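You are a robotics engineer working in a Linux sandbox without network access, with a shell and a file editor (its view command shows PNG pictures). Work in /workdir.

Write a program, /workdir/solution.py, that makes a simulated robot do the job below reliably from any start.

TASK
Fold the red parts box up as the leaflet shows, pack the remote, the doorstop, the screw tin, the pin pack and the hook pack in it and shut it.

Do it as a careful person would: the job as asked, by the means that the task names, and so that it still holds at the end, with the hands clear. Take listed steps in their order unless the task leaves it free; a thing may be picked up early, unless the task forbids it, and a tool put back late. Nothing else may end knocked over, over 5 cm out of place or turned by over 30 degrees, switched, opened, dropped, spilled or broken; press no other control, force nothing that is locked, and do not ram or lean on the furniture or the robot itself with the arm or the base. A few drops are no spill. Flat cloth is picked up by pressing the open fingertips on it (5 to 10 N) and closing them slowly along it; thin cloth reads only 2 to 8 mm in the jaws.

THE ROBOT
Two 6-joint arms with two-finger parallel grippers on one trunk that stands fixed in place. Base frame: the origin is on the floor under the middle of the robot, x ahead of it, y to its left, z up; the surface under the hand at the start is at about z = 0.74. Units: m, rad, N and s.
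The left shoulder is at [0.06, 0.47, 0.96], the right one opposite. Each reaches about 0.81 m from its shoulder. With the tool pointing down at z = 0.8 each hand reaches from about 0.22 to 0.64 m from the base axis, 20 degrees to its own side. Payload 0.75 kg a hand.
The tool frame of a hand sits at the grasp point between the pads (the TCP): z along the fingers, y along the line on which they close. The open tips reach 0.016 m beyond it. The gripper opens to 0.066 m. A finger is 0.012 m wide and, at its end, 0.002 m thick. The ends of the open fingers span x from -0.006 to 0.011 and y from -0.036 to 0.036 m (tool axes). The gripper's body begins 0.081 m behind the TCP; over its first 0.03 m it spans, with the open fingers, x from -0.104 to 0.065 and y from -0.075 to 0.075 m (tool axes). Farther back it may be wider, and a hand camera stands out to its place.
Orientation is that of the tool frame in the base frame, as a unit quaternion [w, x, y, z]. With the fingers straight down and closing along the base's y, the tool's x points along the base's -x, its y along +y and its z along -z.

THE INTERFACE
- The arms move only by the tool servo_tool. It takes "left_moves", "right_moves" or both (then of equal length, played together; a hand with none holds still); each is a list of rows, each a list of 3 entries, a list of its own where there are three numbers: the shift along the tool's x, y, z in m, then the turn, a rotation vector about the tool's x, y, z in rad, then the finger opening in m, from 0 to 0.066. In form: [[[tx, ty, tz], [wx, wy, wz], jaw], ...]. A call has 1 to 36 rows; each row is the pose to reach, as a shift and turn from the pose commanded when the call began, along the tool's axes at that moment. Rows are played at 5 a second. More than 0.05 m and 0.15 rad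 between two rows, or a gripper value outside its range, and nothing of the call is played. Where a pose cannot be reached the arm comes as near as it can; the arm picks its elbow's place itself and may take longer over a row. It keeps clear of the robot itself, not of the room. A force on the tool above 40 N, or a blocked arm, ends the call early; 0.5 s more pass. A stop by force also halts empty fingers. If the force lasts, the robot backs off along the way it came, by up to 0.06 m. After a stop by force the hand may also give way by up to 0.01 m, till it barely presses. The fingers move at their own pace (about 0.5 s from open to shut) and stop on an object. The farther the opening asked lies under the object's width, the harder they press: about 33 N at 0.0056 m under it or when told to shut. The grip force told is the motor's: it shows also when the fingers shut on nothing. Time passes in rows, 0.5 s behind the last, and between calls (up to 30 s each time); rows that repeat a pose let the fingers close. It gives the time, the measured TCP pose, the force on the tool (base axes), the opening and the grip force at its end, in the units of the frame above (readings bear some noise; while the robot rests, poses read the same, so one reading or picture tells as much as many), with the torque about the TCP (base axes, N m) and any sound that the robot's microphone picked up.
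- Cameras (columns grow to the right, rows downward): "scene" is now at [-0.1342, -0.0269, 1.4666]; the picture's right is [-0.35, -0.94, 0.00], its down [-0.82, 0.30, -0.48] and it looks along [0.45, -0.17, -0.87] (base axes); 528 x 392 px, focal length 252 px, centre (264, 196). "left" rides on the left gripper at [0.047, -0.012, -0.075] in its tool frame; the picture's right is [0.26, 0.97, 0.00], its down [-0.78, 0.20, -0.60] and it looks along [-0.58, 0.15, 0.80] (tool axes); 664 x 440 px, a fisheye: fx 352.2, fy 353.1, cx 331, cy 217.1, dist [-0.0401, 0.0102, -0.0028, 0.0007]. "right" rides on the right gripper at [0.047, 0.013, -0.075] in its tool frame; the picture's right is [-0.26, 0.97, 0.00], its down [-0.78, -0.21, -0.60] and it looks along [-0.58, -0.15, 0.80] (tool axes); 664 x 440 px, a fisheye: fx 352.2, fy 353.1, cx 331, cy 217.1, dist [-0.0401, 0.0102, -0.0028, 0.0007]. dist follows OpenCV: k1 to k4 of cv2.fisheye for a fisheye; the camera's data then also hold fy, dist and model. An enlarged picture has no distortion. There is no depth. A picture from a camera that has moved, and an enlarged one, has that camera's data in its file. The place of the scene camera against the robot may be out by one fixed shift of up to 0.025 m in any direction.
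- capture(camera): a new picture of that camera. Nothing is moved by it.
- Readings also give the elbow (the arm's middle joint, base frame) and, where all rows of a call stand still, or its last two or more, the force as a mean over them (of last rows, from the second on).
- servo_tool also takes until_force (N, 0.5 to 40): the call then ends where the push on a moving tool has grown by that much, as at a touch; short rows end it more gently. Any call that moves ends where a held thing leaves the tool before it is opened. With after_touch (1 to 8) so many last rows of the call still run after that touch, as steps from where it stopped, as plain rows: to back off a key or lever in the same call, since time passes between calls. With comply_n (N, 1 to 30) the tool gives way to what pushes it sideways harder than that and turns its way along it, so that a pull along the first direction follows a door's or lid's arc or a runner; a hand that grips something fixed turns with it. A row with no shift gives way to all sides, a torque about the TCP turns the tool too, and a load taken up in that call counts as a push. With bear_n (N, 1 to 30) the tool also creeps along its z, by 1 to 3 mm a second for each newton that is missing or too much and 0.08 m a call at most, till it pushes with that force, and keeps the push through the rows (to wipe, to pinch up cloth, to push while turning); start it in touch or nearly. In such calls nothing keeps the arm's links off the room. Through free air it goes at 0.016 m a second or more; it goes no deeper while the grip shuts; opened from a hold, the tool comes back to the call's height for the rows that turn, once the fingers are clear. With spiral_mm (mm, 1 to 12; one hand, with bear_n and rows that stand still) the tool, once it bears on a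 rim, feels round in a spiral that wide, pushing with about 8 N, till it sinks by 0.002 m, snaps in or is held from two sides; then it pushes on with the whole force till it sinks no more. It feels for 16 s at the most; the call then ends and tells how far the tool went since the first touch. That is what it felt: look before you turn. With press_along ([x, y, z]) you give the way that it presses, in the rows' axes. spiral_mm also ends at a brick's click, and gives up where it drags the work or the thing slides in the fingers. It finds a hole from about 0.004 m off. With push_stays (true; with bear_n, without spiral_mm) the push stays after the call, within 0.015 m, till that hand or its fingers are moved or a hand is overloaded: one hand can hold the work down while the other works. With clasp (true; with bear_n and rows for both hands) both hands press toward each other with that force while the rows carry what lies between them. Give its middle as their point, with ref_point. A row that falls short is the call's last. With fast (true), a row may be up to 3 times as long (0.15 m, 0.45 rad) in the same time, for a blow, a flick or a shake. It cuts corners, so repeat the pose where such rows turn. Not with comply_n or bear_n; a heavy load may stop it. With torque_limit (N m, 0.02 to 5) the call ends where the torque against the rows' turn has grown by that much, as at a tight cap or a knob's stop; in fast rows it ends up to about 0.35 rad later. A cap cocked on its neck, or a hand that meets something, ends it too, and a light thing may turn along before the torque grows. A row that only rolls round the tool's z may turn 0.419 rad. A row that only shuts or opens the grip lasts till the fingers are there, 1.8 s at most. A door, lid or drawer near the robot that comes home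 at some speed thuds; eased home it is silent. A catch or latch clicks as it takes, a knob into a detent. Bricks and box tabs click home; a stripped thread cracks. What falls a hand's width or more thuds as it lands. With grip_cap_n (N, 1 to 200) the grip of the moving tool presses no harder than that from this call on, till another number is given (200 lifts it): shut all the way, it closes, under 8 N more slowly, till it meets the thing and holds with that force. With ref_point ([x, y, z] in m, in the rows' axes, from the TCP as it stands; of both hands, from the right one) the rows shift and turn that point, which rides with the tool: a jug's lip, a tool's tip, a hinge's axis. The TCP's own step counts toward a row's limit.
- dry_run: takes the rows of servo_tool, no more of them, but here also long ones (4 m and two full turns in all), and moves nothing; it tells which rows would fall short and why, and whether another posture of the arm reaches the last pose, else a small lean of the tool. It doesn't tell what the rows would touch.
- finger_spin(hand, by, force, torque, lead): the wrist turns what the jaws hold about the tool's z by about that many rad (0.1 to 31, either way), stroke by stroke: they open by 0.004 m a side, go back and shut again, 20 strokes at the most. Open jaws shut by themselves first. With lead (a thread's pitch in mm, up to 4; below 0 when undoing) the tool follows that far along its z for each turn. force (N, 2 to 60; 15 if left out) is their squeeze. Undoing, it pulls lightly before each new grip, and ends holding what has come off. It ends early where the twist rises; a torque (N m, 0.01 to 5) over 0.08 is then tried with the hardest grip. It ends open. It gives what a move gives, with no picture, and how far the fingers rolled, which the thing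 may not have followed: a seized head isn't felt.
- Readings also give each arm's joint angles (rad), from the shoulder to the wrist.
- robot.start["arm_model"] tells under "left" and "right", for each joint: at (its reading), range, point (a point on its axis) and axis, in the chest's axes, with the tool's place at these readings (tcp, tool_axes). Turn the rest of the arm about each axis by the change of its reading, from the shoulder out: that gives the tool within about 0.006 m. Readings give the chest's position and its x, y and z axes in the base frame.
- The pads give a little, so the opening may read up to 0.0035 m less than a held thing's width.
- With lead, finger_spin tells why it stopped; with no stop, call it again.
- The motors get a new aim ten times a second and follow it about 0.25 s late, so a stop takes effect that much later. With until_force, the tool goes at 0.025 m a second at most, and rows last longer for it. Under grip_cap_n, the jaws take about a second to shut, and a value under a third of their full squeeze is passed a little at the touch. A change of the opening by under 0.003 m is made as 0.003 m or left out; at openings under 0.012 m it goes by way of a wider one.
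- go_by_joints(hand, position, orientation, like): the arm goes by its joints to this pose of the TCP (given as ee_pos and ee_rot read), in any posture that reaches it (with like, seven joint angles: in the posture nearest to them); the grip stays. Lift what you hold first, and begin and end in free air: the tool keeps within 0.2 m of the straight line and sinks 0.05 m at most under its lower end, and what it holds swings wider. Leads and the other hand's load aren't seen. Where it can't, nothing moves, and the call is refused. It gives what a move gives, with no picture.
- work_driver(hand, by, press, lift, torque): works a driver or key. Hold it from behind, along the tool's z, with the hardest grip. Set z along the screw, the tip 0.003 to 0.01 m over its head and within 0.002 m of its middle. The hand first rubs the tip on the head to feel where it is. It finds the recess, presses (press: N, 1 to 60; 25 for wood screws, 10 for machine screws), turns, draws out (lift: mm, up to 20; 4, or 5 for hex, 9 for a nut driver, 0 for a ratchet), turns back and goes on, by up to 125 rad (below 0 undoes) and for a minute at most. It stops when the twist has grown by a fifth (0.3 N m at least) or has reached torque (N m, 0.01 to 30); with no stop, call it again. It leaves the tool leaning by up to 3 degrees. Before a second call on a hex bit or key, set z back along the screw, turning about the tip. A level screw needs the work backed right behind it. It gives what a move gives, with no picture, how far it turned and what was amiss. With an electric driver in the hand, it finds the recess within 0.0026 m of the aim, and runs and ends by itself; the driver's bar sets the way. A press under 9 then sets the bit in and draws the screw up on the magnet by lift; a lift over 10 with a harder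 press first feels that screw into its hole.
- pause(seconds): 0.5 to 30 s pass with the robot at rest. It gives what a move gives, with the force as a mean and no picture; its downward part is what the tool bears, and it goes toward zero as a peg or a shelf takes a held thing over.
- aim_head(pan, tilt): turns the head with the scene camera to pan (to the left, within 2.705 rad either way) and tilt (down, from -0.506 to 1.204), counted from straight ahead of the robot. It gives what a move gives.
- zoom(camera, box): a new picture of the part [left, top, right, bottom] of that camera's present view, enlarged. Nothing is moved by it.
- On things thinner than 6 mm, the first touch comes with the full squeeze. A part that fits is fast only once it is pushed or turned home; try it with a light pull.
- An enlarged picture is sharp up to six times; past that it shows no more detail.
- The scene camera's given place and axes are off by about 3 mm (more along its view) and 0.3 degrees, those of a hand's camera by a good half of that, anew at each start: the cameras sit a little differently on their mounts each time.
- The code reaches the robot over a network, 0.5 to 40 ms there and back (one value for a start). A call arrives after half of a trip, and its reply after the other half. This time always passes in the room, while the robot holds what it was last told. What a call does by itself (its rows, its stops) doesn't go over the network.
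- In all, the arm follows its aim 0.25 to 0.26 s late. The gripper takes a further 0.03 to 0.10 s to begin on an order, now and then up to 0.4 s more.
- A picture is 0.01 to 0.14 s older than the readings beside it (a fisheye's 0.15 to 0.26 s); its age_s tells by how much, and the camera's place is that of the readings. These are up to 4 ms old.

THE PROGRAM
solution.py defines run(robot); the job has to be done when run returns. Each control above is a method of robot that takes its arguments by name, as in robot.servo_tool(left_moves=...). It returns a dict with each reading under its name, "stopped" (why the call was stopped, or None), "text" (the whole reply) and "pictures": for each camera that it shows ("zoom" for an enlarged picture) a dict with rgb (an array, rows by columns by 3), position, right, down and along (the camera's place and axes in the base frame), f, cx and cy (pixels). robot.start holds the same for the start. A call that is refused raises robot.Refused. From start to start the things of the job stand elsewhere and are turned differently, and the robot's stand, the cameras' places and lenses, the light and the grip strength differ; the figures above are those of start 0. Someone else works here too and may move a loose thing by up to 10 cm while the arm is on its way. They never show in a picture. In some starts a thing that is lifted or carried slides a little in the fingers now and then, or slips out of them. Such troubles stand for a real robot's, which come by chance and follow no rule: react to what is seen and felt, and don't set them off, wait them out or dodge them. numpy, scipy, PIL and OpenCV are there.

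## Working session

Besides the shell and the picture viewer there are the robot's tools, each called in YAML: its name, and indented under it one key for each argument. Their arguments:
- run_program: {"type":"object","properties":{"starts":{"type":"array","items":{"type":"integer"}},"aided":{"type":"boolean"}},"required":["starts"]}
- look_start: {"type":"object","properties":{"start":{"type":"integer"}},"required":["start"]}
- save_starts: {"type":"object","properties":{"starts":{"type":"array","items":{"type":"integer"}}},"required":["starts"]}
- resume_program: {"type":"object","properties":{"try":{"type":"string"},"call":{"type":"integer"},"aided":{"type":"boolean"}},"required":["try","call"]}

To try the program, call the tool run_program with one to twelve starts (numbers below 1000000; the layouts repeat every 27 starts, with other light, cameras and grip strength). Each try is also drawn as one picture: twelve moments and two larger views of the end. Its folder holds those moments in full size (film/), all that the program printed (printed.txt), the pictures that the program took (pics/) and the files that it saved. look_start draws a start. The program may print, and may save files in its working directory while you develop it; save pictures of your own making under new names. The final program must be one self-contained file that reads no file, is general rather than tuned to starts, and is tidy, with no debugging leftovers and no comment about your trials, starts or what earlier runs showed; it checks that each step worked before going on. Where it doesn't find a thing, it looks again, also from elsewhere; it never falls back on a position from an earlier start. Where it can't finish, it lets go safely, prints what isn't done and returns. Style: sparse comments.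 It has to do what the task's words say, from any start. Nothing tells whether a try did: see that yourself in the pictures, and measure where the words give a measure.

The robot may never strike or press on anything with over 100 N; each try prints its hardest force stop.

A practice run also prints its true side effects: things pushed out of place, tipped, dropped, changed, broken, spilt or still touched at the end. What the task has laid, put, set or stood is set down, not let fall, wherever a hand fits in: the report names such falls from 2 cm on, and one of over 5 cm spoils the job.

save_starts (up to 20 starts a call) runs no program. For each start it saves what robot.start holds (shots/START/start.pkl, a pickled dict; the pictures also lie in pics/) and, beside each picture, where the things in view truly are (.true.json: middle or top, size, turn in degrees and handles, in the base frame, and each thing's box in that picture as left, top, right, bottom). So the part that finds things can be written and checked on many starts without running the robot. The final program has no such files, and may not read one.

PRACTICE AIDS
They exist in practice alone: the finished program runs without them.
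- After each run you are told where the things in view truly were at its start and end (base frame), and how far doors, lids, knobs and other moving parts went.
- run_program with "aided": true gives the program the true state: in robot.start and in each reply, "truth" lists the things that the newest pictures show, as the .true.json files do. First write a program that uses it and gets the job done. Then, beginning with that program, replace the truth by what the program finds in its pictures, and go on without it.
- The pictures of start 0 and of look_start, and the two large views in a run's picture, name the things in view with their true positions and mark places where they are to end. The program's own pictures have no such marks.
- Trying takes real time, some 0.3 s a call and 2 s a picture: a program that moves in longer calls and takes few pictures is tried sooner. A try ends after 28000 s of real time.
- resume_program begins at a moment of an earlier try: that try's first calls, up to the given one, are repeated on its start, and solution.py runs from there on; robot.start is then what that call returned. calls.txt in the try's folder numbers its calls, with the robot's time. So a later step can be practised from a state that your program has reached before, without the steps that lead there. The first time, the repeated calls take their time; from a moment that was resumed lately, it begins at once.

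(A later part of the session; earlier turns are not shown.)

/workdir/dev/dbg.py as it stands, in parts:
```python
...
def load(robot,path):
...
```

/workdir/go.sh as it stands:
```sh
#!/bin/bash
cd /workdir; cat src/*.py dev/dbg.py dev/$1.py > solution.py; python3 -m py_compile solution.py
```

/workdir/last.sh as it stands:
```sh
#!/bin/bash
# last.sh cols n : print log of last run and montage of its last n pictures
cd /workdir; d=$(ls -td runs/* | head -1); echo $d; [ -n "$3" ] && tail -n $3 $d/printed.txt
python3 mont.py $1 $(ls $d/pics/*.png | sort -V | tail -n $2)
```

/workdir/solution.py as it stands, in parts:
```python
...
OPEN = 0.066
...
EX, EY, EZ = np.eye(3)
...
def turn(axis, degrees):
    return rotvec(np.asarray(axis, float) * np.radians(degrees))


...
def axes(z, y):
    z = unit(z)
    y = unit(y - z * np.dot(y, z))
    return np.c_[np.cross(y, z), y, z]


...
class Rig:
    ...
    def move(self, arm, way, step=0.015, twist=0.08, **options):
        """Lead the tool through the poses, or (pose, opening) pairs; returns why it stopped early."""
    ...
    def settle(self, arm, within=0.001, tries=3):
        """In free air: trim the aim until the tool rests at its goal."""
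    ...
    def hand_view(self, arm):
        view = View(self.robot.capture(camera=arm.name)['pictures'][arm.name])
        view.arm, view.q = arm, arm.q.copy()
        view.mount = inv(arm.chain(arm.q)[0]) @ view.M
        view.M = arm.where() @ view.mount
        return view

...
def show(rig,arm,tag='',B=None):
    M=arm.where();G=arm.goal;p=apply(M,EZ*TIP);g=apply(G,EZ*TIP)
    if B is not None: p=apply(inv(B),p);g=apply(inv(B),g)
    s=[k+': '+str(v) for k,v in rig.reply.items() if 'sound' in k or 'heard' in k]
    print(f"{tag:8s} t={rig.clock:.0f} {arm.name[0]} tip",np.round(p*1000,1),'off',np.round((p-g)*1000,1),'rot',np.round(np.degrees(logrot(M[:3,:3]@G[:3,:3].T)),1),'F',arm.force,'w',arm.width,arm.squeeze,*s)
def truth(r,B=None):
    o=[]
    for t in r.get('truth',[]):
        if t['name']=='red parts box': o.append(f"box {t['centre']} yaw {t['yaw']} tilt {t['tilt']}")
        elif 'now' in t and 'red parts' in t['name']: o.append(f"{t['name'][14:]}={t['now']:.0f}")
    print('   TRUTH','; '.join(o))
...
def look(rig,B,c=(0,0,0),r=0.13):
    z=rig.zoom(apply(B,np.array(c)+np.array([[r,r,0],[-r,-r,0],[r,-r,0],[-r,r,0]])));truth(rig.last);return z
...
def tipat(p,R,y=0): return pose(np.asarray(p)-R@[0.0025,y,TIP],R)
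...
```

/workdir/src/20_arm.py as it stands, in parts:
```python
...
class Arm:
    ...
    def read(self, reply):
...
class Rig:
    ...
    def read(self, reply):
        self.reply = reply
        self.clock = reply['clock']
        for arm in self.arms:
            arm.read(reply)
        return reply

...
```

```bash
cd /workdir; cat src/30_blank.py dev/dbg.py
```

```text
# The blank's frame: origin under the middle of its floor, y toward the front wall, z up.
CARD = 0.003
SIDE, FRONT, WALL = 0.1015, 0.0915, 0.0532
EAR_HINGE, EAR_END, RIM, INNER, INNER_END = 0.0882, 0.1485, 0.1446, 0.1515, 0.2027
WING, WING_END, FLAP, FLAP_END = 0.0963, 0.1421, 0.318, 0.3633
HALF_OUTLINE = [(0.038, INNER_END), (0.039, 0.2057), (0.072, 0.2057), (0.073, INNER_END), (0.096, INNER_END),
                (0.099, 0.147), (0.1025, RIM), (0.105, 0.1483), (0.1425, 0.1483), (0.1527, 0.129), (0.1527, 0.089),
                (0.1547, 0.089), (0.1547, -0.089), (0.1527, -0.089), (0.1527, -0.129), (0.1427, -0.1486),
                (0.105, -0.1486), (0.0975, -RIM), (0.0965, -0.151), (0.1052, -0.1544), (0.1153, -0.1604),
                (0.1253, -0.1713), (0.1341, -0.185), (WING_END, -0.201), (WING_END, -0.2944), (0.0975, -0.312),
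                (0.0975, -0.319), (0.0924, -0.319), (0.0804, -FLAP_END)]
OUTLINE = np.array(HALF_OUTLINE + [(-x, y) for x, y in HALF_OUTLINE[::-1]])


def edge_points(corners, step=0.004):
    """Points along a clockwise polygon, with their outward normals."""
    points, normals = [], []
    for a, b in zip(corners, np.roll(corners, -1, 0)):
        length = norm(b - a)
        if length > 0.012:
            d = (b - a) / length
            for t in np.linspace(0.003, length - 0.003, int(length / step)):
                points.append([*(a + d * t), CARD])
                normals.append([-d[1], d[0], 0])
    return np.array(points), np.array(normals)


EDGE, EDGE_OUT = edge_points(OUTLINE)


def find_edges(view, M, X, out, reach):
    """Where the card's edge shows near the points X, for a camera at M: indices, pixels, normals."""
    uv = view.project(X, M)
    along = view.project(X + 1e-3 * np.cross(out, EZ), M) - uv
    n = np.c_[along[:, 1], -along[:, 0]] / (norm(along, axis=1)[:, None] + 1e-9)
    n *= np.sign(((view.project(X + 1e-3 * out, M) - uv) * n).sum(1))[:, None]
    s = np.arange(-reach - 1, reach + 1.1, 0.5)
    red = sample(view.red, uv[:, None] + s[None, :, None] * n[:, None])
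    drop = red[:, :-4] - red[:, 4:]
    k, i = drop[:, 1:-1].argmax(1) + 1, np.arange(len(uv))
    a, b, c = drop[i, k - 1], drop[i, k], drop[i, k + 1]
    found = uv + (s[k + 2] + np.clip(0.25 * (a - c) / np.minimum(a - 2 * b + c, -1e-6), -0.5, 0.5))[:, None] * n
    inside = sample(view.red, found - 4 * n)
    good = ((b > 0.3 * inside) & (inside > 30) & view.holds(found, 8) & ((X - M[:3, 3]) @ M[:3, 2] > 0.02)
            & (sample(view.lum, found + 6 * n) > 0.6 * sample(view.lum, found - 4 * n)))
    return i[good], found[good], n[good]


def fit_camera(view, B):
    """The camera's pose in the frame of the flat blank, which is near B, and the fit's information."""
    M = inv(B) @ view.M
    for reach in (40, 28, 18, 10, 6, 4):
        i, found, n = find_edges(view, M, EDGE, EDGE_OUT, reach)
        if len(i) < 50:
            return None

        def off(x):
            uv = view.project(EDGE[i], M @ pose(x[:3], rotvec(x[3:])))
            return ((uv - found) * n).sum(1), np.r_[x[:3] * 20, x[3:] * 2] * reach
        x, left, information = fit(off, np.zeros(6), max(reach / 6, 0.5))
        M = M @ pose(x[:3], rotvec(x[3:]))
    close = abs(left) < 1
    return (M, information) if close.mean() > 0.7 and close.sum() > 50 else None


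def is_red(rgb):
    r, g, b = np.moveaxis(rgb.astype(np.float32), -1, 0)
    return (r > 1.55 * g + 4) & (r > 1.5 * b + 4) & (g - b < 0.2 * (r - b) + 4)


def table_grid(cell, z=TABLE, x=(0.05, 0.9), y=(-0.85, 0.6)):
    xs, ys = np.meshgrid(np.arange(*x, cell), np.arange(*y, cell), indexing='ij')
    return np.stack([xs, ys, np.full(xs.shape, z)], -1)


def search_blank(view):
    """Best match of the flat blank's outline with the red on the table, and the share of it that is red."""
    cell, half = 0.005, 80
    grid = table_grid(cell)
    rgb, seen = view.warp(grid)
    red = is_red(rgb) & seen
    hidden = ~seen | (rgb.max(-1) < 0.5 * np.median(rgb[red][:, 0]) if red.any() else False)
    score = np.where(red, 1, np.where(hidden, 0, -1)).astype(np.float32)
    best = (-1,)
    for yaw in np.radians(np.arange(0, 360, 2)):
        shape = np.zeros((2 * half + 1,) * 2, np.uint8)
        corners = OUTLINE @ rotvec([0, 0, yaw])[:2, :2].T / cell + half
        cv2.fillPoly(shape, [np.round(corners[:, ::-1] * 8).astype(np.int32)], 1, shift=3)
        match = cv2.filter2D(score, -1, shape.astype(np.float32), borderType=cv2.BORDER_CONSTANT) / shape.sum()
        i, j = np.unravel_index(match.argmax(), match.shape)
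        best = max(best, (match[i, j], *grid[i, j, :2], wrap(yaw)))
    return flat_pose(*best[1:]), best[0]


def twist_between(A, B):
    D = inv(A) @ B
    return np.r_[D[:3, 3], logrot(D[:3, :3])]


def calibrate(rig, sightings, B):
    """Fit the arms' errors and the blank's pose to the camera poses seen from the flat blank."""
    n = len(ERROR_SPREAD)
    floor = np.diag([0.0005] * 3 + [0.002] * 3) ** 2
    notes = [(rig.arms.index(v.arm), v, v.arm.levers(v.q), M, np.linalg.cholesky(inv(inv(H + np.eye(6)) + floor)).T)
             for v, M, H in sightings]

    def off(x):
        blank = flat_pose(*x[-3:])
        parts = [W @ twist_between(blank @ M, v.arm.true_pose(v.q, x[k * n:k * n + n], levers) @ v.mount)
                 for k, v, levers, M, W in notes]
        return np.concatenate(parts), x[:2 * n] / np.tile(ERROR_SPREAD, 2)
    x = np.r_[rig.left.error, rig.right.error, B[:2, 3], yaw_of(B)]
    x, left, _ = fit(off, fit(off, x, 30, 2)[0], 3, 2)
    for k, arm in enumerate(rig.arms):
        arm.error = x[k * n:k * n + n]
        arm.goal = arm.true_pose(arm.q_goal)
    return flat_pose(*x[-3:]), left.reshape(-1, 6)


import pickle, json, os
np.set_printoptions(precision=4, suppress=True, linewidth=200)
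def show(rig,arm,tag='',B=None):
    M=arm.where();G=arm.goal;p=apply(M,EZ*TIP);g=apply(G,EZ*TIP)
    if B is not None: p=apply(inv(B),p);g=apply(inv(B),g)
    s=[k+': '+str(v) for k,v in rig.reply.items() if 'sound' in k or 'heard' in k]
    print(f"{tag:8s} t={rig.clock:.0f} {arm.name[0]} tip",np.round(p*1000,1),'off',np.round((p-g)*1000,1),'rot',np.round(np.degrees(logrot(M[:3,:3]@G[:3,:3].T)),1),'F',arm.force,'w',arm.width,arm.squeeze,*s)
def truth(r,B=None):
    o=[]
    for t in r.get('truth',[]):
        if t['name']=='red parts box': o.append(f"box {t['centre']} yaw {t['yaw']} tilt {t['tilt']}")
        elif 'now' in t and 'red parts' in t['name']: o.append(f"{t['name'][14:]}={t['now']:.0f}")
    print('   TRUTH','; '.join(o))
class Counting:
    def __init__(s,robot,n=0): s._r=robot;s.n=n;s.start=robot.start;s.Refused=robot.Refused
    def __getattr__(s,k):
        if k.startswith('_'): raise AttributeError(k)
        f=getattr(s._r,k)
        def g(**kw):
            s.n+=1;r=f(**kw)
            if r.get('stopped'): print('STOP',s.n,k,r['stopped'])
            for l in r.get('text','').split('\n'):
                if k in('servo_tool','go_by_joints','pause') and not l.startswith(('clock','left_','right_','chest','head pan','right joints allow','left joints allow','stops so far','stopped in')): print('NOTE',s.n,l,[x for x in r if not x.startswith(('clock','left','right','chest','head','text','truth','pictures','stopped'))])
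            return r
        return g
def _enc(o):
    if isinstance(o,Arm): return ('ARM',dict(o.__dict__))
    return o
def save(rig,name,**extra):
    d={k:v for k,v in rig.__dict__.items() if k not in('robot','left','right','arms','wide','last')}
    w=dict(rig.wide.__dict__);w.pop('arm',None)
    pickle.dump((rig.robot.n,d,[dict(a.__dict__) for a in rig.arms],w,rig.robot.start,extra),open(f'ck_{name}.pkl','wb'))
    print('CHECKPOINT',name,'call',rig.robot.n)
def load(robot,path):
    n,d,arms,w,start,extra=pickle.load(open(path,'rb'))
    robot=Counting(robot,n);robot.start=start
    rig=Rig.__new__(Rig);rig.__dict__.update(d);rig.robot=robot;rig.arms=[]
    for a in arms:
        A=Arm.__new__(Arm);A.__dict__.update(a);rig.arms.append(A)
    rig.left,rig.right=rig.arms
    rig.wide=View.__new__(View);rig.wide.__dict__.update(w)
    return rig,extra
def look(rig,B,c=(0,0,0),r=0.13):
    z=rig.zoom(apply(B,np.array(c)+np.array([[r,r,0],[-r,-r,0],[r,-r,0],[-r,r,0]])));truth(rig.last);return z
def setup(robot):
    robot=Counting(robot);rig=Rig(robot);L,R=rig.arms
    rig.travel(L,pose([0.22,0.42,1.08],DOWN),L.q)
    rig.travel(R,pose([0.3,-0.62,1.08],DOWN),R.q)
    v=rig.aim_head(np.array([0.42,-0.15,TABLE]))
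    B,sc=search_blank(v)
    z=rig.zoom(apply(B,EDGE),10);truth(rig.last)
    S=[]
    for x,y,h,spin,tx,ty in [(-.08,-.08,.24,0,0,0),(-.02,-.16,.18,80,0,15),(0,0.0,.17,170,0,0),(0,-.03,.18,100,-25,0),(-.03,-.25,.16,30,10,25),(-.06,0,.16,10,25,10),(0,.02,.16,-80,20,0),(0,-.1,.15,-60,0,-25),(-.05,-.1,.18,0,-25,0)]:
        M=pose(apply(B,[x,y,h]),turn(EX,tx)@turn(EY,ty)@turn(EZ,spin)@DOWN)
        q0=R.q.copy();q0[3]=0;q0[5]=q0[0]-np.radians(spin)
        try: rig.travel(R,M,q0)
        except Failed as e: print(e);continue
        R.note_lag()
        rig.move(R,[R.goal]);view=rig.hand_view(R)
        f=fit_camera(view,B)
        if f: S.append((view,*f))
    B,res=calibrate(rig,S,B);print('B',B[:2,3],np.degrees(yaw_of(B)),len(S),np.round(res.std(0),1),np.round(R.error*1000))
    f=fit_camera(z,B);M=B@f[0];rig.scene_shift=M@inv(z.given);print('scene shift',(M-z.given)[:3,3],np.degrees(logrot(rig.scene_shift[:3,:3])))
    return rig,B
def tipat(p,R,y=0): return pose(np.asarray(p)-R@[0.0025,y,TIP],R)
```

View /workdir/start0/pics/000_scene.png

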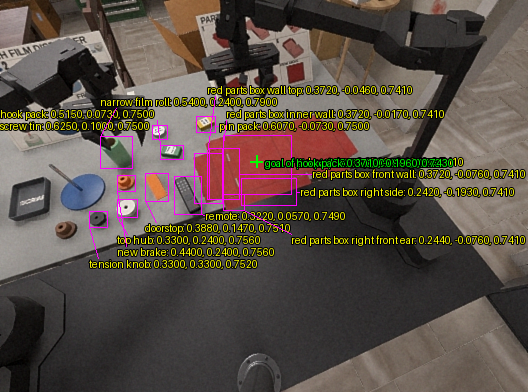

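```bash
cd /workdir; for f in dev/e1.py dev/e2.py dev/e3.py dev/e4.py; do echo "# $f"; cat $f; done; cat runs/009_start4/printed.txt | tail -40; ls runs/009_start4 runs/007_start4; ls pics; cat mont.py rect.py
```

```text
# dev/e1.py
def run(robot):
    b=Bot(robot);B=boxT(robot)
    b.go('left',T([0.25,0.35,1.05],DOWN))
    b.go('right',T([0.4,-0.2,0.95],DOWN));b.show('right')
    log=[]
    def snap():
        r=robot.capture(camera='right');log.append((dict(b.r,truth=None),b.cmd['right'],r['pictures']['right']))
    for p,R in [([0.35,-0.2,0.98],DOWN),([0.45,-0.2,0.98],DOWN),([0.45,-0.05,0.95],DOWN),([0.45,-0.4,0.95],DOWN),([0.45,-0.2,0.88],DOWN),
                ([0.45,-0.2,0.9],Rz(45)@DOWN),([0.45,-0.2,0.9],Rz(90)@DOWN),([0.45,-0.2,0.9],Rz(135)@DOWN),([0.45,-0.2,0.9],Rz(180)@DOWN),([0.45,-0.2,0.9],Rz(90)@DOWN),([0.45,-0.2,0.9],DOWN),([0.45,-0.2,0.9],Rz(-90)@DOWN),
                ([0.45,-0.2,0.9],Ry(25)@DOWN),([0.45,-0.2,0.9],Rx(30)@DOWN),([0.45,-0.2,0.9],Rx(-30)@DOWN),([0.45,-0.2,0.9],DOWN)]:
        b.move(right=[T(p,R)]*2,v=0.03,w=0.14);b.show('right');snap()
    pickle.dump(log,open('log.pkl','wb'))
    b.move(right=[(T([0.45,-0.2,0.78],DOWN),0.0)]);b.show('right')
    for z in np.arange(0.775,0.725,-0.005):
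        b.move(right=[T([0.45,-0.2,z],DOWN)]);b.show('right',f'{z:.3f}')
        if b.r['stopped']: break
    b.move(right=[T([0.45,-0.2,0.79],DOWN)]);b.show('right')
    b.move(right=[T([0.45,-0.2,0.73],DOWN)],v=0.003,until_force=4);b.show('right');print(b.r['text'])
    for k in range(3):
        b.move(right=[b.cmd['right']]);b.show('right')
    b.move(right=[T([0.45,-0.2,0.79],DOWN)]);b.show('right')
    b.move(right=[T([0.45,-0.2,0.77],DOWN)]);b.show('right')
    b.move(right=[b.cmd['right']]*15,bear_n=5);b.show('right');print(b.r['text'])
    b.move(right=[b.cmd['right']]);b.show('right')
    b.move(right=[T([0.45,-0.2,0.82],DOWN)]);b.show('right')
# dev/e2.py
def run(robot):
    b=Bot(robot);B=boxT(robot)
    rng=np.random.default_rng(int(B[0,3]*1000))
    K={h:Kin(robot.start['arm_model'][h]) for h in('left','right')}
    b.go('left',T([0.25,0.35,1.05],DOWN))
    b.go('right',T([0.4,-0.2,0.95],DOWN))
    log=[]
    for h in ('right','left'):
        if h=='left':
            b.go('right',T([0.3,-0.5,1.05],DOWN));b.go('left',T([0.35,0.1,0.98],DOWN))
        n=0
        while n<45:
            q0=np.array(b.r[h+'_joint angles'])[JI]
            if n%3==0:
                if h=='right':
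                    p=[rng.uniform(.25,.48),rng.uniform(-.5,0.05),rng.uniform(.86,1.0)]
                    R=rv(np.r_[rng.normal(size=2)*0.35,0])@Rz(rng.uniform(-90,180))@DOWN
                else:
                    p=[rng.uniform(.25,.48),rng.uniform(-.15,0.15),rng.uniform(.88,1.0)]
                    R=rv(np.r_[rng.normal(size=2)*0.25+[-0.4,-0.2],0])@Rz(rng.uniform(-150,0))@DOWN
                M=T(p,R)
                if R[2,2]>-0.6: continue
            else:
                M=b.cmd[h]@T(rng.normal(size=3)*0.012,rv(rng.normal(size=3)*0.05))
            q,e=K[h].ik(M,q0)
            if e>1e-4 or q[2]<0.45 or q[4]<0.25 or abs(q[3])>1.6 or abs(q[5])>2.8 or M[2,3]<0.85: continue
            if np.linalg.norm(logr(M[:3,:3].T@b.cmd[h][:3,:3]))>2.6: continue
            prev=b.cmd[h]
            b.move(**{h:[M,M]},v=0.02 if n%3==0 else 0.005,w=0.1 if n%3==0 else 0.03)
            pic=robot.capture(camera=h)['pictures'][h] if n%3!=1 else None
            log.append((h,dict(b.r,truth=None),prev,M,pic));n+=1
    pickle.dump((robot.start['arm_model'],robot.start['truth'],log),open('log.pkl','wb'))
# dev/e3.py
def run(robot):
    print(os.getcwd(),os.path.exists('/workdir/src'))
    robot=Counting(robot);rig=Rig(robot);L,R=rig.arms
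    rig.travel(L,pose([0.22,0.42,1.08],DOWN),L.q)
    rig.travel(R,pose([0.3,-0.62,1.08],DOWN),R.q)
    v=rig.aim_head(np.array([0.42,-0.15,TABLE]))
    import time;t=time.time()
    B,sc=search_blank(v);print(B[:2,3],np.degrees(yaw_of(B)),sc,time.time()-t)
    z=rig.zoom(apply(B,EDGE),10);truth(rig.last)
    S=[]
    for x,y,h,spin,tx,ty in [(-.08,-.08,.24,0,0,0),(-.02,-.16,.18,80,0,15),(0,0.0,.17,170,0,0),(0,-.03,.18,100,-25,0),(-.03,-.25,.16,30,10,25),(-.06,0,.16,10,25,10),(0,.02,.16,-80,20,0),(0,-.1,.15,-60,0,-25),(-.05,-.1,.18,0,-25,0)]:
        M=pose(apply(B,[x,y,h]),turn(EX,tx)@turn(EY,ty)@turn(EZ,spin)@DOWN)
        q0=R.q.copy();q0[3]=0;q0[5]=q0[0]-np.radians(spin)
        try: rig.travel(R,M,q0)
        except Failed as e: print(e);continue
        show(rig,R,'travel');R.note_lag()
        rig.move(R,[R.goal]);view=rig.hand_view(R);t=time.time()
        f=fit_camera(view,B);print(f is not None,round(time.time()-t,2),R.q)
        if f: S.append((view,*f))
    t=time.time();B,res=calibrate(rig,S,B);print(B[:2,3],np.degrees(yaw_of(B)),np.round(res,1),np.round(R.error*1000),R.lag,time.time()-t)
    rng=np.random.default_rng(0);c=apply(B,[0,-.05,.1])
    for k in range(12):
        rig.move(R,[pose(c+rng.normal(size=3)*.015,rotvec(rng.normal(size=3)*.15)@DOWN)],step=.006,twist=.04);show(rig,R,'move');print((R.q-R.q_goal)*1000,R.slide)
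        if k%3==2: rig.settle(R);show(rig,R,'settled');R.trim*=0
    for jaw in (OPEN,0):
      for Rm in (axes(EY,EX),axes(EY,unit([.7,0,-.7])),axes(EY,unit([.7,0,.7]))):
        M=pose([0.2,0.02,1.15],Rm)
        q,miss=R.solve(M,np.array([.95,.05,2.07,2.2,.8,0]));print(q,miss)
        try: rig.travel(R,M,q)
        except Exception as e: print(e);continue
        rig.move(R,[(R.goal,jaw)]*4)
        z=rig.zoom(apply(R.where(),[[0,0,.02],[0,.07,-.1],[0,-.07,-.1]]),4)
        pickle.dump((R.where(),z.M,z.f,z.c,z.rgb,jaw),open(f'g{robot.n}.pkl','wb'))
# dev/e4.py
def run(robot):
    rig,e=load(robot,'/workdir/runs/010_start4/ck_over.pkl');L,R=rig.arms;B=e['B']
    R0=axes(-EZ,EX)
    def P(tilt,jaw,z,x=-.090,cmd=None): return (B@tipat([x,0.0,z],turn(EY,tilt)@R0,jaw/2+.0015),jaw if cmd is None else cmd)
    rig.move(R,[P(-8,OPEN,.0)],step=.008);show(rig,R,'low',B)
    rig.move(R,[pose([.36,-.2,.9],DOWN)])
    def dry(M):
        D=inv(R.command)@M
        r=robot.dry_run(right_moves=[[D[:3,3].tolist(),logrot(D[:3,:3]).tolist(),0.066]]);return r
    r=dry(pose([.1,-.2,.8],DOWN));print(r)
    for z in (.76,.8,.84,.88,.92):
      for spin in (0,90):
        o=''
        for x in np.arange(.12,.3,.02):
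            t=dry(pose([x,-.2,z],turn(EZ,spin)@DOWN))['text'];o+='X' if 'short' in t and 'row 1' in t else '.'
        print(z,spin,o,t[:100])
low      t=33 r tip [-123.7   27.1   11.4] off [ 0.8 -0.4  0.3] rot [-0.1 -0.1  0.1] F [-3.9 -7.1  3.6] w 0.0661 0.1
touch    t=35 r tip [-122.5   28.9   -0.3] off [2.  1.4 4.7] rot [ 0.2 -0.4 -0.3] F [-5.5 -8.9 12.6] w 0.0655 0.0
pinch    t=40 r tip [-121.8   30.8   -0.4] off [2.7 3.3 4.5] rot [ 0.7 -0.4 -0.4] F [-4.3 -4.9 11.8] w 0.0641 3.8
pinch    t=42 r tip [-121.8   30.9   -0.4] off [2.7 3.4 4.5] rot [ 0.7 -0.4 -0.4] F [-1.6 -2.8  9.4] w 0.0641 3.5
roll5    t=44 r tip [-119.6   30.6    3.2] off [4.7 3.1 4.4] rot [ 0.8 -0.4 -0.1] F [-1.8 -4.8  7.9] w 0.0515 0.0
   TRUTH box [0.404, -0.173, 0.742] yaw 174.0 tilt 0; right side=1; right front ear=0; front wall=0; right back ear=0; wall top=0; inner wall=0; back wall=-0; left side=0; left front ear=0
roll10   t=46 r tip [-120.8   28.7    3.9] off [3.2 1.2 2.4] rot [ 0.3 -0.1 -0.2] F [-4.6 -6.   3.1] w 0.0238 0.0
   TRUTH box [0.397, -0.171, 0.742] yaw 175.0 tilt 0; right side=1; right front ear=0; front wall=0; right back ear=0; wall top=0; back wall=-0; inner wall=0; left side=0; left front ear=0
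roll20   t=47 r tip [-122.    27.9    7.9] off [0.6 0.4 1.1] rot [ 0.2 -0.1  0.3] F [-6.8 -6.7  2.7] w 0.0 7.8
   TRUTH box [0.396, -0.171, 0.742] yaw 175.0 tilt 0; right side=1; right front ear=0; front wall=0; right back ear=0; wall top=0; back wall=-0; inner wall=0; left side=0; left front ear=0
roll30   t=49 r tip [-119.5   28.4   12.8] off [0.8 0.9 1.1] rot [ 0.2 -0.1  0. ] F [-6.8 -8.2  2.5] w 0.0 7.8
   TRUTH box [0.396, -0.171, 0.742] yaw 175.0 tilt 0; right side=1; right front ear=0; front wall=0; right back ear=0; wall top=0; back wall=-0; inner wall=0; left side=0; left front ear=0
runs/007_start4:
calls.txt
ck_cal.pkl
film
film.png
pics
printed.txt
solution.py

runs/009_start4:
calls.txt
film
film.png
pics
printed.txt
solution.py
import sys
from PIL import Image, ImageDraw
import os
cols=int(sys.argv[1]); files=sys.argv[2:]
ims=[Image.open(f).convert('RGB') for f in files]
w=max(i.width for i in ims);h=max(i.height for i in ims)
rows=(len(ims)+cols-1)//cols
M=Image.new('RGB',(w*cols,h*rows))
for k,(i,f) in enumerate(zip(ims,files)):
    ImageDraw.Draw(i).text((3,3),os.path.basename(f),fill=(255,255,0))
    M.paste(i,((k%cols)*w,(k//cols)*h))
if M.width>1800:
    M=M.resize((1800,int(M.height*1800/M.width)),Image.LANCZOS)
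M.save('/tmp/m.png')
import numpy as np, json, cv2
from PIL import Image
def load(f):
    p=json.load(open(f.replace('.png','.json')))
    p={k:(np.array(v) if isinstance(v,list) else v) for k,v in p.items()}
    p['rgb']=np.array(Image.open(f).convert('RGB')); return p
def proj(p,X):
    d=X-p['position']
    x,y,z=d@p['right'],d@p['down'],d@p['along']
    if p.get('model')=='fisheye':
        r=np.hypot(x,y);th=np.arctan2(r,z);k=p['dist'];t2=th*th
        s=th*(1+t2*(k[0]+t2*(k[1]+t2*(k[2]+t2*k[3]))))/np.maximum(r,1e-9)
        return np.stack([p['cx']+p['f']*x*s,p['cy']+p['fy']*y*s],-1)
    return np.stack([p['cx']+p['f']*x/z,p['cy']+p['f']*y/z],-1)
if __name__=='__main__':
    c=np.array([0.452,-0.162]);a=np.radians(-2.8)
    S=2500
    Y=np.arange(0.23,-0.39,-1/S);X=np.arange(0.18,-0.18,-1/S)
    YY,XX=np.meshgrid(Y,X)
    P=np.stack([c[0]+np.cos(a)*XX-np.sin(a)*YY,c[1]+np.sin(a)*XX+np.cos(a)*YY,0*XX+0.743],-1)
    out=np.zeros(P.shape,np.uint8)
    for i in range(6,12):
        p=load(f'runs/003_start9/pics/{i:03d}_zoom.png')
        uv=proj(p,P).astype(np.float32)
        im=cv2.remap(p['rgb'],uv[...,0]-.5,uv[...,1]-.5,cv2.INTER_CUBIC)
        m=(uv[...,0]>2)&(uv[...,0]<526)&(uv[...,1]>2)&(uv[...,1]<390)
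        out[m]=im[m]
    for y in np.arange(-0.35,0.23,0.05):
        u=int((0.23-y)*S);cv2.line(out,(u,0),(u,12),(0,0,255));cv2.putText(out,f'{y:.2f}',(u-15,25),0,0.4,(0,0,255))
    for x in np.arange(-0.15,0.18,0.05):
        v=int((0.18-x)*S);cv2.line(out,(0,v),(12,v),(0,0,255));cv2.putText(out,f'{x:.2f}',(14,v+4),0,0.4,(0,0,255))
    Image.fromarray(out).save('/tmp/m.png')
```

```bash
cd /workdir; python3 -c "
import pickle,numpy as np
p=pickle.load(open('dev/poses.pkl','rb'))
print(type(p))
for k in (p if isinstance(p,dict) else range(len(p))): print(k,np.round(p[k],3))
"; cat shots/4/pics/*scene*.true.json | head -c 5000; ls shots/4 shots/4/pics
```

```text
<class 'numpy.ndarray'>
0 [ 0.371 -0.194  6.274]
1 [ 0.421 -0.171 -0.59 ]
2 [ 0.479 -0.279 -5.924]
3 [ 0.464 -0.28  -5.888]
4 [ 0.404 -0.175 -0.101]
5 [ 0.387 -0.352 -6.095]
6 [ 0.394 -0.233 -0.027]
7 [ 0.432 -0.193 -0.506]
8 [ 0.431 -0.198 -5.773]
9 [ 0.452 -0.162 12.519]
10 [ 0.356 -0.216 -0.232]
11 [ 0.335 -0.249 -0.093]
12 [ 0.418 -0.253 -5.993]
13 [ 0.445 -0.2   -6.118]
14 [ 0.453 -0.185 -6.887]
15 [ 0.435 -0.284 -0.654]
16 [ 0.473 -0.238 -0.019]
17 [ 0.366 -0.251 -6.703]
18 [ 0.394 -0.109 -6.121]
19 [ 0.441 -0.247 -0.202]
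{"time_s": 0.0, "things": [{"name": "red parts box", "centre": [0.404, -0.175, 0.741], "size": [0.203, 0.183, 0.003], "yaw": 174.0, "tilt": 0, "foot_top_z": [0.74, 0.743], "box": [257, 132, 318, 184]}, {"name": "remote", "centre": [0.368, 0.081, 0.749], "size": [0.04, 0.14, 0.019], "yaw": 91.0, "tilt": 0, "foot_top_z": [0.74, 0.759], "box": [203, 156, 220, 195]}, {"name": "red parts box inside", "top": [0.404, -0.177, 0.743], "size": [0.176, 0.146], "yaw": 174.0}, {"name": "doorstop", "centre": [0.33, 0.168, 0.751], "size": [0.09, 0.036, 0.022], "yaw": -145.0, "tilt": 0, "foot_top_z": [0.74, 0.762], "box": [172, 178, 198, 202]}, {"name": "screw tin", "centre": [0.478, 0.163, 0.75], "size": [0.05, 0.05, 0.021], "yaw": -118.0, "tilt": 0, "foot_top_z": [0.74, 0.761], "box": [176, 144, 192, 159]}, {"name": "pin pack", "centre": [0.584, 0.048, 0.75], "size": [0.04, 0.06, 0.02], "yaw": 72.0, "tilt": 0, "foot_top_z": [0.74, 0.76], "box": [208, 116, 223, 133]}, {"name": "hook pack", "centre": [0.697, 0.181, 0.75], "size": [0.042, 0.066, 0.021], "yaw": 92.0, "tilt": 0, "foot_top_z": [0.74, 0.761], "box": [172, 102, 184, 116]}, {"name": "red parts box right side", "centre": [0.277, -0.162, 0.741], "moves": "turns", "axis": [0.1, 0.99, 0.0], "pivot": [0.303, -0.165, 0.741], "now": 0.0, "shut_open": [90.0, 0.0], "box": [262, 180, 320, 198]}, {"name": "red parts box right front ear", "centre": [0.289, -0.045, 0.741], "handles": [[0.295, -0.023, 0.741]], "moves": "turns", "axis": [0.99, -0.1, 0.0], "pivot": [0.285, -0.074, 0.741], "now": -0.0, "shut_open": [90.0, 0.0], "box": [244, 184, 263, 198]}, {"name": "red parts box front wall", "centre": [0.416, -0.057, 0.741], "moves": "turns", "axis": [0.99, -0.1, 0.0], "pivot": [0.414, -0.084, 0.741], "now": -0.0, "shut_open": [90.0, 0.0], "box":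 [242, 135, 261, 185]}, {"name": "red parts box right back ear", "centre": [0.265, -0.279, 0.741], "handles": [[0.267, -0.302, 0.741]], "moves": "turns", "axis": [-0.99, 0.1, 0.0], "pivot": [0.268, -0.25, 0.741], "now": 0.0, "shut_open": [90.0, 0.0], "box": [317, 179, 338, 194]}, {"name": "red parts box back wall", "centre": [0.393, -0.293, 0.741], "moves": "turns", "axis": [-0.99, 0.1, 0.0], "pivot": [0.395, -0.266, 0.741], "now": -0.0, "shut_open": [90.0, 0.0], "box": [308, 131, 334, 180]}, {"name": "red parts box wall top", "centre": [0.419, -0.027, 0.741], "moves": "turns", "axis": [0.99, -0.1, 0.0], "pivot": [0.419, -0.031, 0.741], "now": -0.0, "shut_open": [90.0, 0.0], "box": [241, 136, 244, 184]}, {"name": "red parts box inner wall", "centre": [0.422, 0.002, 0.741], "handles": [[0.424, 0.02, 0.741]], "moves": "turns", "axis": [0.99, -0.1, 0.0], "pivot": [0.42, -0.024, 0.741], "now": -0.0, "shut_open": [90.0, 0.0], "box": [225, 136, 242, 184]}, {"name": "red parts box left side", "centre": [0.532, -0.188, 0.741], "moves": "turns", "axis": [-0.1, -0.99, 0.0], "pivot": [0.505, -0.185, 0.741], "now": 0.0, "shut_open": [90.0, 0.0], "box": [257, 121, 307, 135]}, {"name": "red parts box left front ear", "centre": [0.544, -0.071, 0.741], "handles": [[0.535, -0.047, 0.741]], "moves": "turns", "axis": [0.99, -0.1, 0.0], "pivot": [0.541, -0.1, 0.741], "now": -0.0, "shut_open": [90.0, 0.0], "box": [241, 124, 258, 136]}]}shots/4:
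pics
start.pkl

shots/4/pics:
000_left.json
000_left.png
000_left.true.json
000_right.json
000_right.png
000_right.true.json
000_scene.json
000_scene.png
000_scene.true.json
```

```bash
cd /workdir; cat runs/009_start4/solution.py | sed -n '/^def run/,$p'; cat > dev/e5.py <<'E'
def run(robot):
    rig,e=load(robot,'/workdir/runs/007_start4/ck_cal.pkl');L,R=rig.arms;B=e['B']
    R0=axes(-EZ,EX)
    def P(tilt,z,x=-.091,jaw=OPEN,cmd=None): return (B@tipat([x,0.0,z],turn(EY,tilt)@R0,jaw/2+.0015),jaw if cmd is None else cmd)
    rig.move(R,[P(-2.6,.012)],step=.008);rig.settle(R);show(rig,R,'low',B);look(rig,B,(-.11,0,0),.06)
    rig.move(R,[P(-2.6,-.014)],step=.004);show(rig,R,'touch',B);truth(rig.reply)
    rig.move(R,[P(-2.6,-.014,cmd=0)]*8,grip_cap_n=10);show(rig,R,'pinch',B);truth(rig.reply)
    rig.hand_view(R)
    for t in (0,2,4,7,10,15,25,35):
        rig.move(R,[P(t,-.014,cmd=0)],twist=.015);show(rig,R,f'roll{t}',B);truth(rig.reply)
        if t in(2,7,25): rig.hand_view(R);look(rig,B,(-.11,0,0),.06)
        if R.width<.045: break
E
./go.sh e5
```

```text
def run(robot):
    rig,e=load(robot,'/workdir/runs/007_start4/ck_cal.pkl');L,R=rig.arms;B=e['B']
    R0=axes(-EZ,EX)
    def P(tilt,jaw,z,x=-.090,cmd=None): return (B@tipat([x,0.03,z],turn(EY,tilt)@R0,jaw/2+.0015),jaw if cmd is None else cmd)
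    rig.move(R,[P(-1.6,OPEN,.012)],step=.008);show(rig,R,'low',B)
    rig.move(R,[P(-1.6,OPEN,-.004)],step=.003);show(rig,R,'touch',B);rig.hand_view(R)
    R.jaw=0
    rig.move(R,[P(-1.6,OPEN,-.004,cmd=0)]*2,grip_cap_n=3);show(rig,R,'pinch',B);rig.hand_view(R)
    rig.move(R,[P(-1.6,OPEN,-.004,cmd=0)]*4);show(rig,R,'pinch',B)
    for t in (5,10,20,30):
        rig.move(R,[P(t,.06,-.004,-.093,0)],twist=.03);show(rig,R,f'roll{t}',B);look(rig,B,(-.1,0,0),.1)
        if t in(5,30): rig.hand_view(R)
```

resume_program:
  try: "007_start4"
  call: 33
  aided: true

```text
start 4: the program ran to its end; ended at 41 s after 9 calls; force stops 1, the hardest at 42 N; side effects: parts box right side is still touched; picture: runs/012_start4/film.png
truly, at the start (base frame, m): red parts box middle [0.404, -0.175, 0.741], turned 174.0 degrees; remote middle [0.368, 0.081, 0.749], turned 91.0 degrees; red parts box inside top [0.404, -0.177, 0.743], turned 174.0 degrees; doorstop middle [0.33, 0.168, 0.751], turned -145.0 degrees; screw tin middle [0.478, 0.163, 0.75], turned -118.0 degrees; pin pack middle [0.584, 0.048, 0.75], turned 72.0 degrees; hook pack middle [0.697, 0.181, 0.75], turned 92.0 degrees; red parts box right side middle [0.277, -0.162, 0.741], turned to 0.0 degrees (shut 90.0, open 0.0); red parts box right front ear middle [0.289, -0.045, 0.741], turned to -0.0 degrees (shut 90.0, open 0.0); red parts box front wall middle [0.416, -0.057, 0.741], turned to -0.0 degrees (shut 90.0, open 0.0); red parts box right back ear middle [0.265, -0.279, 0.741], turned to 0.0 degrees (shut 90.0, open 0.0); red parts box back wall middle [0.393, -0.293, 0.741], turned to -0.0 degrees (shut 90.0, open 0.0); red parts box wall top middle [0.419, -0.027,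 0.741], turned to -0.0 degrees (shut 90.0, open 0.0); red parts box inner wall middle [0.422, 0.002, 0.741], turned to -0.0 degrees (shut 90.0, open 0.0); red parts box left side middle [0.532, -0.188, 0.741], turned to 0.0 degrees (shut 90.0, open 0.0); red parts box left front ear middle [0.544, -0.071, 0.741], turned to -0.0 degrees (shut 90.0, open 0.0)
truly, at the end (base frame, m): red parts box middle [0.415, -0.172, 0.741], turned 173.0 degrees; remote middle [0.368, 0.081, 0.749], turned 91.0 degrees; red parts box inside top [0.414, -0.174, 0.743], turned 173.0 degrees; doorstop middle [0.33, 0.168, 0.751], turned -145.0 degrees; screw tin middle [0.478, 0.163, 0.75], turned -118.0 degrees; pin pack middle [0.584, 0.048, 0.75], turned 72.0 degrees; hook pack middle [0.697, 0.181, 0.75], turned 92.0 degrees; red parts box right side middle [0.287, -0.156, 0.742], turned to 1.7 degrees (shut 90.0, open 0.0); red parts box right front ear middle [0.303, -0.039, 0.742], turned to 0.0 degrees (shut 90.0, open 0.0); red parts box right back ear middle [0.273, -0.272, 0.742], turned to 0.1 degrees (shut 90.0, open 0.0); red parts box front wall middle [0.43, -0.055, 0.742], turned to 0.0 degrees (shut 90.0, open 0.0); red parts box back wall middle [0.399, -0.289, 0.742], turned to 0.0 degrees (shut 90.0, open 0.0); red parts box wall top middle [0.433, -0.025, 0.742], turned to 0.0 degrees (shut 90.0, open 0.0); red parts box inner wall middle [0.437, 0.004, 0.742], turned to 0.0 degrees (shut 90.0, open 0.0); red parts box right lid wing middle [0.268, -0.39, 0.742], turned to 0.0 degrees (shut 90.0, open 0.0); red parts box left side middle [0.542, -0.188, 0.742], turned to 0.0 degrees (shut 90.0, open 0.0)
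truly, parts that move: red parts box right side turns from 90 (shut) to 0 (open) degrees: 0 at the start, 0 to 1.7 on the way, 1.7 at the end; red parts box right front ear turns from 90 (shut) to 0 (open) degrees: -0 at the start, -0 to -0 on the way, 0 at the end; red parts box front wall turns from 90 (shut) to 0 (open) degrees: -0 at the start, -0 to -0 on the way, 0 at the end; red parts box right back ear turns from 90 (shut) to 0 (open) degrees: 0 at the start, 0 to 0.1 on the way, 0.1 at the end; red parts box back wall turns from 90 (shut) to 0 (open) degrees: -0 at the start, -0 to -0 on the way, 0 at the end; red parts box wall top turns from 90 (shut) to 0 (open) degrees: -0 at the start, -0 to -0 on the way, 0 at the end; red parts box inner wall turns from 90 (shut) to 0 (open) degrees: -0 at the start, -0 to -0 on the way, 0 at the end; red parts box left side turns from 90 (shut) to 0 (open) degrees: 0 at the start, 0 to 0 on the way, 0 at the end
low      t=35 r tip [-125.    -1.3   10.7] off [0.5 1.2 0.2] rot [ 0.1 -0.  -0.1] F [ 1.4  2.1 -3.3] w 0.0661 0.1
   TRUTH box [0.404, -0.175, 0.741] yaw 174.0 tilt 0; right side=0; right front ear=-0; right back ear=0; front wall=-0; back wall=-0; wall top=-0; inner wall=-0; right lid wing=0; left side=0
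STOP 39 servo_tool stopped in row 7 (right hand): the force on the tool passed its limit at 42 N (the readings are from after the stop); the commanded pose is now the measured one
touch    t=37 r tip [-124.2   -1.1   -0.3] off [0. 0. 0.] rot [0. 0. 0.] F [0.8 2.5 5.7] w 0.0661 0.1
   TRUTH box [0.404, -0.175, 0.741] yaw 174.0 tilt 0; right side=0; right front ear=-0; right back ear=0; front wall=-0; back wall=-0; wall top=-0; inner wall=-0; right lid wing=0; left side=0
pinch    t=39 r tip [-124.9    6.6   -0.8] off [ 0.6  9.1 14.7] rot [ 1.3 -0.9  0.2] F [-7.4 -9.5 25.9] w 0.0454 6.3
   TRUTH box [0.413, -0.173, 0.741] yaw 173.0 tilt 0; right side=-0; right front ear=0; right back ear=0; front wall=0; back wall=0; wall top=0; inner wall=0; right lid wing=0; left side=-0
roll0    t=41 r tip [-123.8    8.6    0.4] off [ 1.7 11.1 14.4] rot [ 1.6 -1.  -0.3] F [-9.1 -9.5 21. ] w 0.0437 9.1
   TRUTH box [0.415, -0.172, 0.741] yaw 173.0 tilt 0; right side=2; right front ear=0; right back ear=0; front wall=0; back wall=0; wall top=0; inner wall=0; right lid wing=0; left side=0
```

```bash
cd /workdir; cat > dev/e5.py <<'E'
def run(robot):
    rig,e=load(robot,'/workdir/runs/007_start4/ck_cal.pkl');L,R=rig.arms;B=e['B']
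    R0=axes(-EZ,EX)
    def P(tilt,z,x=-.089,jaw=OPEN,cmd=None): return (B@tipat([x,0.0,z],turn(EY,tilt)@R0,jaw/2+.0015),jaw if cmd is None else cmd)
    rig.move(R,[P(-1,.012)],step=.008);rig.settle(R);show(rig,R,'low',B);look(rig,B,(-.11,0,0),.06)
    rig.move(R,[P(-1,-.009)],step=.002);show(rig,R,'touch',B);truth(rig.reply);rig.hand_view(R)
    R.jaw=0
    rig.move(R,[P(-1,-.009,cmd=0)]*8,grip_cap_n=7);show(rig,R,'pinch',B);truth(rig.reply)
    rig.hand_view(R)
    for t in (0,1,2,3,4,7,10,15,25,35):
        rig.move(R,[P(t,-.009,cmd=0)],twist=.015);show(rig,R,f'roll{t}',B);truth(rig.reply)
        if t in(2,7,25): rig.hand_view(R);look(rig,B,(-.11,0,0),.06)
        if R.width<.045: break
E
./go.sh e5; python3 - <<'E'
import re
s=open('/workdir/dev/dbg.py').read()
s=s.replace("""o.append(f"{t['name'][14:]}={t['now']:.0f}")""","""o.append(f"{t['name'][14:]}={t['now']:.0f}") if abs(t['now'])>.4 else 0""")
open('/workdir/dev/dbg.py','w').write(s)
E
./go.sh e5
```

```text
(no output)
```

resume_program:
  try: "007_start4"
  call: 33
  aided: true

```text
start 4: the program ran to its end; ended at 44 s after 8 calls; force stops 0; side effects: parts box right side is still touched; picture: runs/013_start4/film.png
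truly, at the start (base frame, m): red parts box middle [0.404, -0.175, 0.741], turned 174.0 degrees; remote middle [0.368, 0.081, 0.749], turned 91.0 degrees; red parts box inside top [0.404, -0.177, 0.743], turned 174.0 degrees; doorstop middle [0.33, 0.168, 0.751], turned -145.0 degrees; screw tin middle [0.478, 0.163, 0.75], turned -118.0 degrees; pin pack middle [0.584, 0.048, 0.75], turned 72.0 degrees; hook pack middle [0.697, 0.181, 0.75], turned 92.0 degrees; red parts box right side middle [0.277, -0.162, 0.741], turned to 0.0 degrees (shut 90.0, open 0.0); red parts box right front ear middle [0.289, -0.045, 0.741], turned to -0.0 degrees (shut 90.0, open 0.0); red parts box front wall middle [0.416, -0.057, 0.741], turned to -0.0 degrees (shut 90.0, open 0.0); red parts box right back ear middle [0.265, -0.279, 0.741], turned to 0.0 degrees (shut 90.0, open 0.0); red parts box back wall middle [0.393, -0.293, 0.741], turned to -0.0 degrees (shut 90.0, open 0.0); red parts box wall top middle [0.419, -0.027, 0.741], turned to -0.0 degrees (shut 90.0, open 0.0); red parts box inner wall middle [0.422, 0.002, 0.741], turned to -0.0 degrees (shut 90.0, open 0.0); red parts box left side middle [0.532, -0.188, 0.741], turned to 0.0 degrees (shut 90.0, open 0.0); red parts box left front ear middle [0.544, -0.071, 0.741], turned to -0.0 degrees (shut 90.0, open 0.0)
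truly, at the end (base frame, m): red parts box middle [0.413, -0.169, 0.741], turned 174.0 degrees; remote middle [0.368, 0.081, 0.749], turned 91.0 degrees; red parts box inside top [0.412, -0.171, 0.743], turned 174.0 degrees; doorstop middle [0.33, 0.168, 0.751], turned -145.0 degrees; screw tin middle [0.478, 0.163, 0.75], turned -118.0 degrees; pin pack middle [0.584, 0.048, 0.75], turned 72.0 degrees; hook pack middle [0.697, 0.181, 0.75], turned 92.0 degrees; red parts box right side middle [0.285, -0.156, 0.741], turned to -0.0 degrees (shut 90.0, open 0.0); red parts box right front ear middle [0.298, -0.039, 0.742], turned to 0.6 degrees (shut 90.0, open 0.0); red parts box right back ear middle [0.273, -0.273, 0.742], turned to 1.2 degrees (shut 90.0, open 0.0); red parts box front wall middle [0.425, -0.052, 0.742], turned to 0.0 degrees (shut 90.0, open 0.0); red parts box back wall middle [0.4, -0.287, 0.741], turned to 0.0 degrees (shut 90.0, open 0.0); red parts box wall top middle [0.428, -0.022, 0.742], turned to -0.0 degrees (shut 90.0, open 0.0); red parts box inner wall middle [0.431, 0.007, 0.742], turned to -0.0 degrees (shut 90.0, open 0.0); red parts box right lid wing middle [0.271, -0.39, 0.742], turned to 0.0 degrees (shut 90.0, open 0.0); red parts box left side middle [0.54, -0.183, 0.742], turned to -0.0 degrees (shut 90.0, open 0.0)
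truly, parts that move: red parts box right side turns from 90 (shut) to 0 (open) degrees: 0 at the start, -0.1 to 0 on the way, -0 at the end; red parts box right front ear turns from 90 (shut) to 0 (open) degrees: -0 at the start, -0 to 0.6 on the way, 0.6 at the end; red parts box front wall turns from 90 (shut) to 0 (open) degrees: -0 at the start, -0 to -0 on the way, 0 at the end; red parts box right back ear turns from 90 (shut) to 0 (open) degrees: 0 at the start, 0 to 1.2 on the way, 1.2 at the end; red parts box back wall turns from 90 (shut) to 0 (open) degrees: -0 at the start, -0 to -0 on the way, 0 at the end; red parts box wall top turns from 90 (shut) to 0 (open) degrees: -0 at the start, -0 to -0 on the way, -0 at the end; red parts box inner wall turns from 90 (shut) to 0 (open) degrees: -0 at the start, -0 to -0 on the way, -0 at the end; red parts box left side turns from 90 (shut) to 0 (open) degrees: 0 at the start, 0 to 0 on the way, -0 at the end
low      t=33 r tip [-122.7   -2.8   11.1] off [ 0.8 -0.3 -0.3] rot [ 0.1 -0.2  0.1] F [2.  2.6 2. ] w 0.0661 0.0
   TRUTH box [0.404, -0.175, 0.741] yaw 174.0 tilt 0
touch    t=36 r tip [-121.9   -1.1    1. ] off [ 1.6  1.4 10.6] rot [ 0.5 -0.5  1.1] F [-6.2 -9.6 35. ] w 0.0661 0.0
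   TRUTH box [0.405, -0.175, 0.742] yaw 174.0 tilt 0; right back ear=1
pinch    t=43 r tip [-129.6    3.3    0.5] off [-6.1  5.8 10.1] rot [ 0.6 -0.3  1.3] F [-11.6 -10.7  31.8] w 0.0412 4.3
   TRUTH box [0.41, -0.171, 0.742] yaw 174.0 tilt 0; right front ear=1; right back ear=1
roll0    t=44 r tip [-128.4    5.8    0.5] off [-4.9  8.3  9.5] rot [ 0.7 -0.5  1. ] F [-11.5 -10.6  23.9] w 0.0381 7.3
   TRUTH box [0.413, -0.169, 0.741] yaw 174.0 tilt 0; right front ear=1; right back ear=1
```

```bash
cd /workdir; ./last.sh 2 3; ls runs/013_start4/pics; tail -12 runs/013_start4/calls.txt | cut -c1-200
```

```text
runs/013_start4
043_zoom.json
043_zoom.png
046_right.json
046_right.png
049_right.json
049_right.png
30 27.7 s go_by_joints
31 28.4 s servo_tool
32 28.4 s capture
33 30.9 s go_by_joints
34 32.4 s servo_tool
35 33.1 s servo_tool
36 33.1 s zoom
37 35.9 s servo_tool
38 35.9 s capture
39 42.9 s servo_tool
40 42.9 s capture
41 43.8 s servo_tool
```

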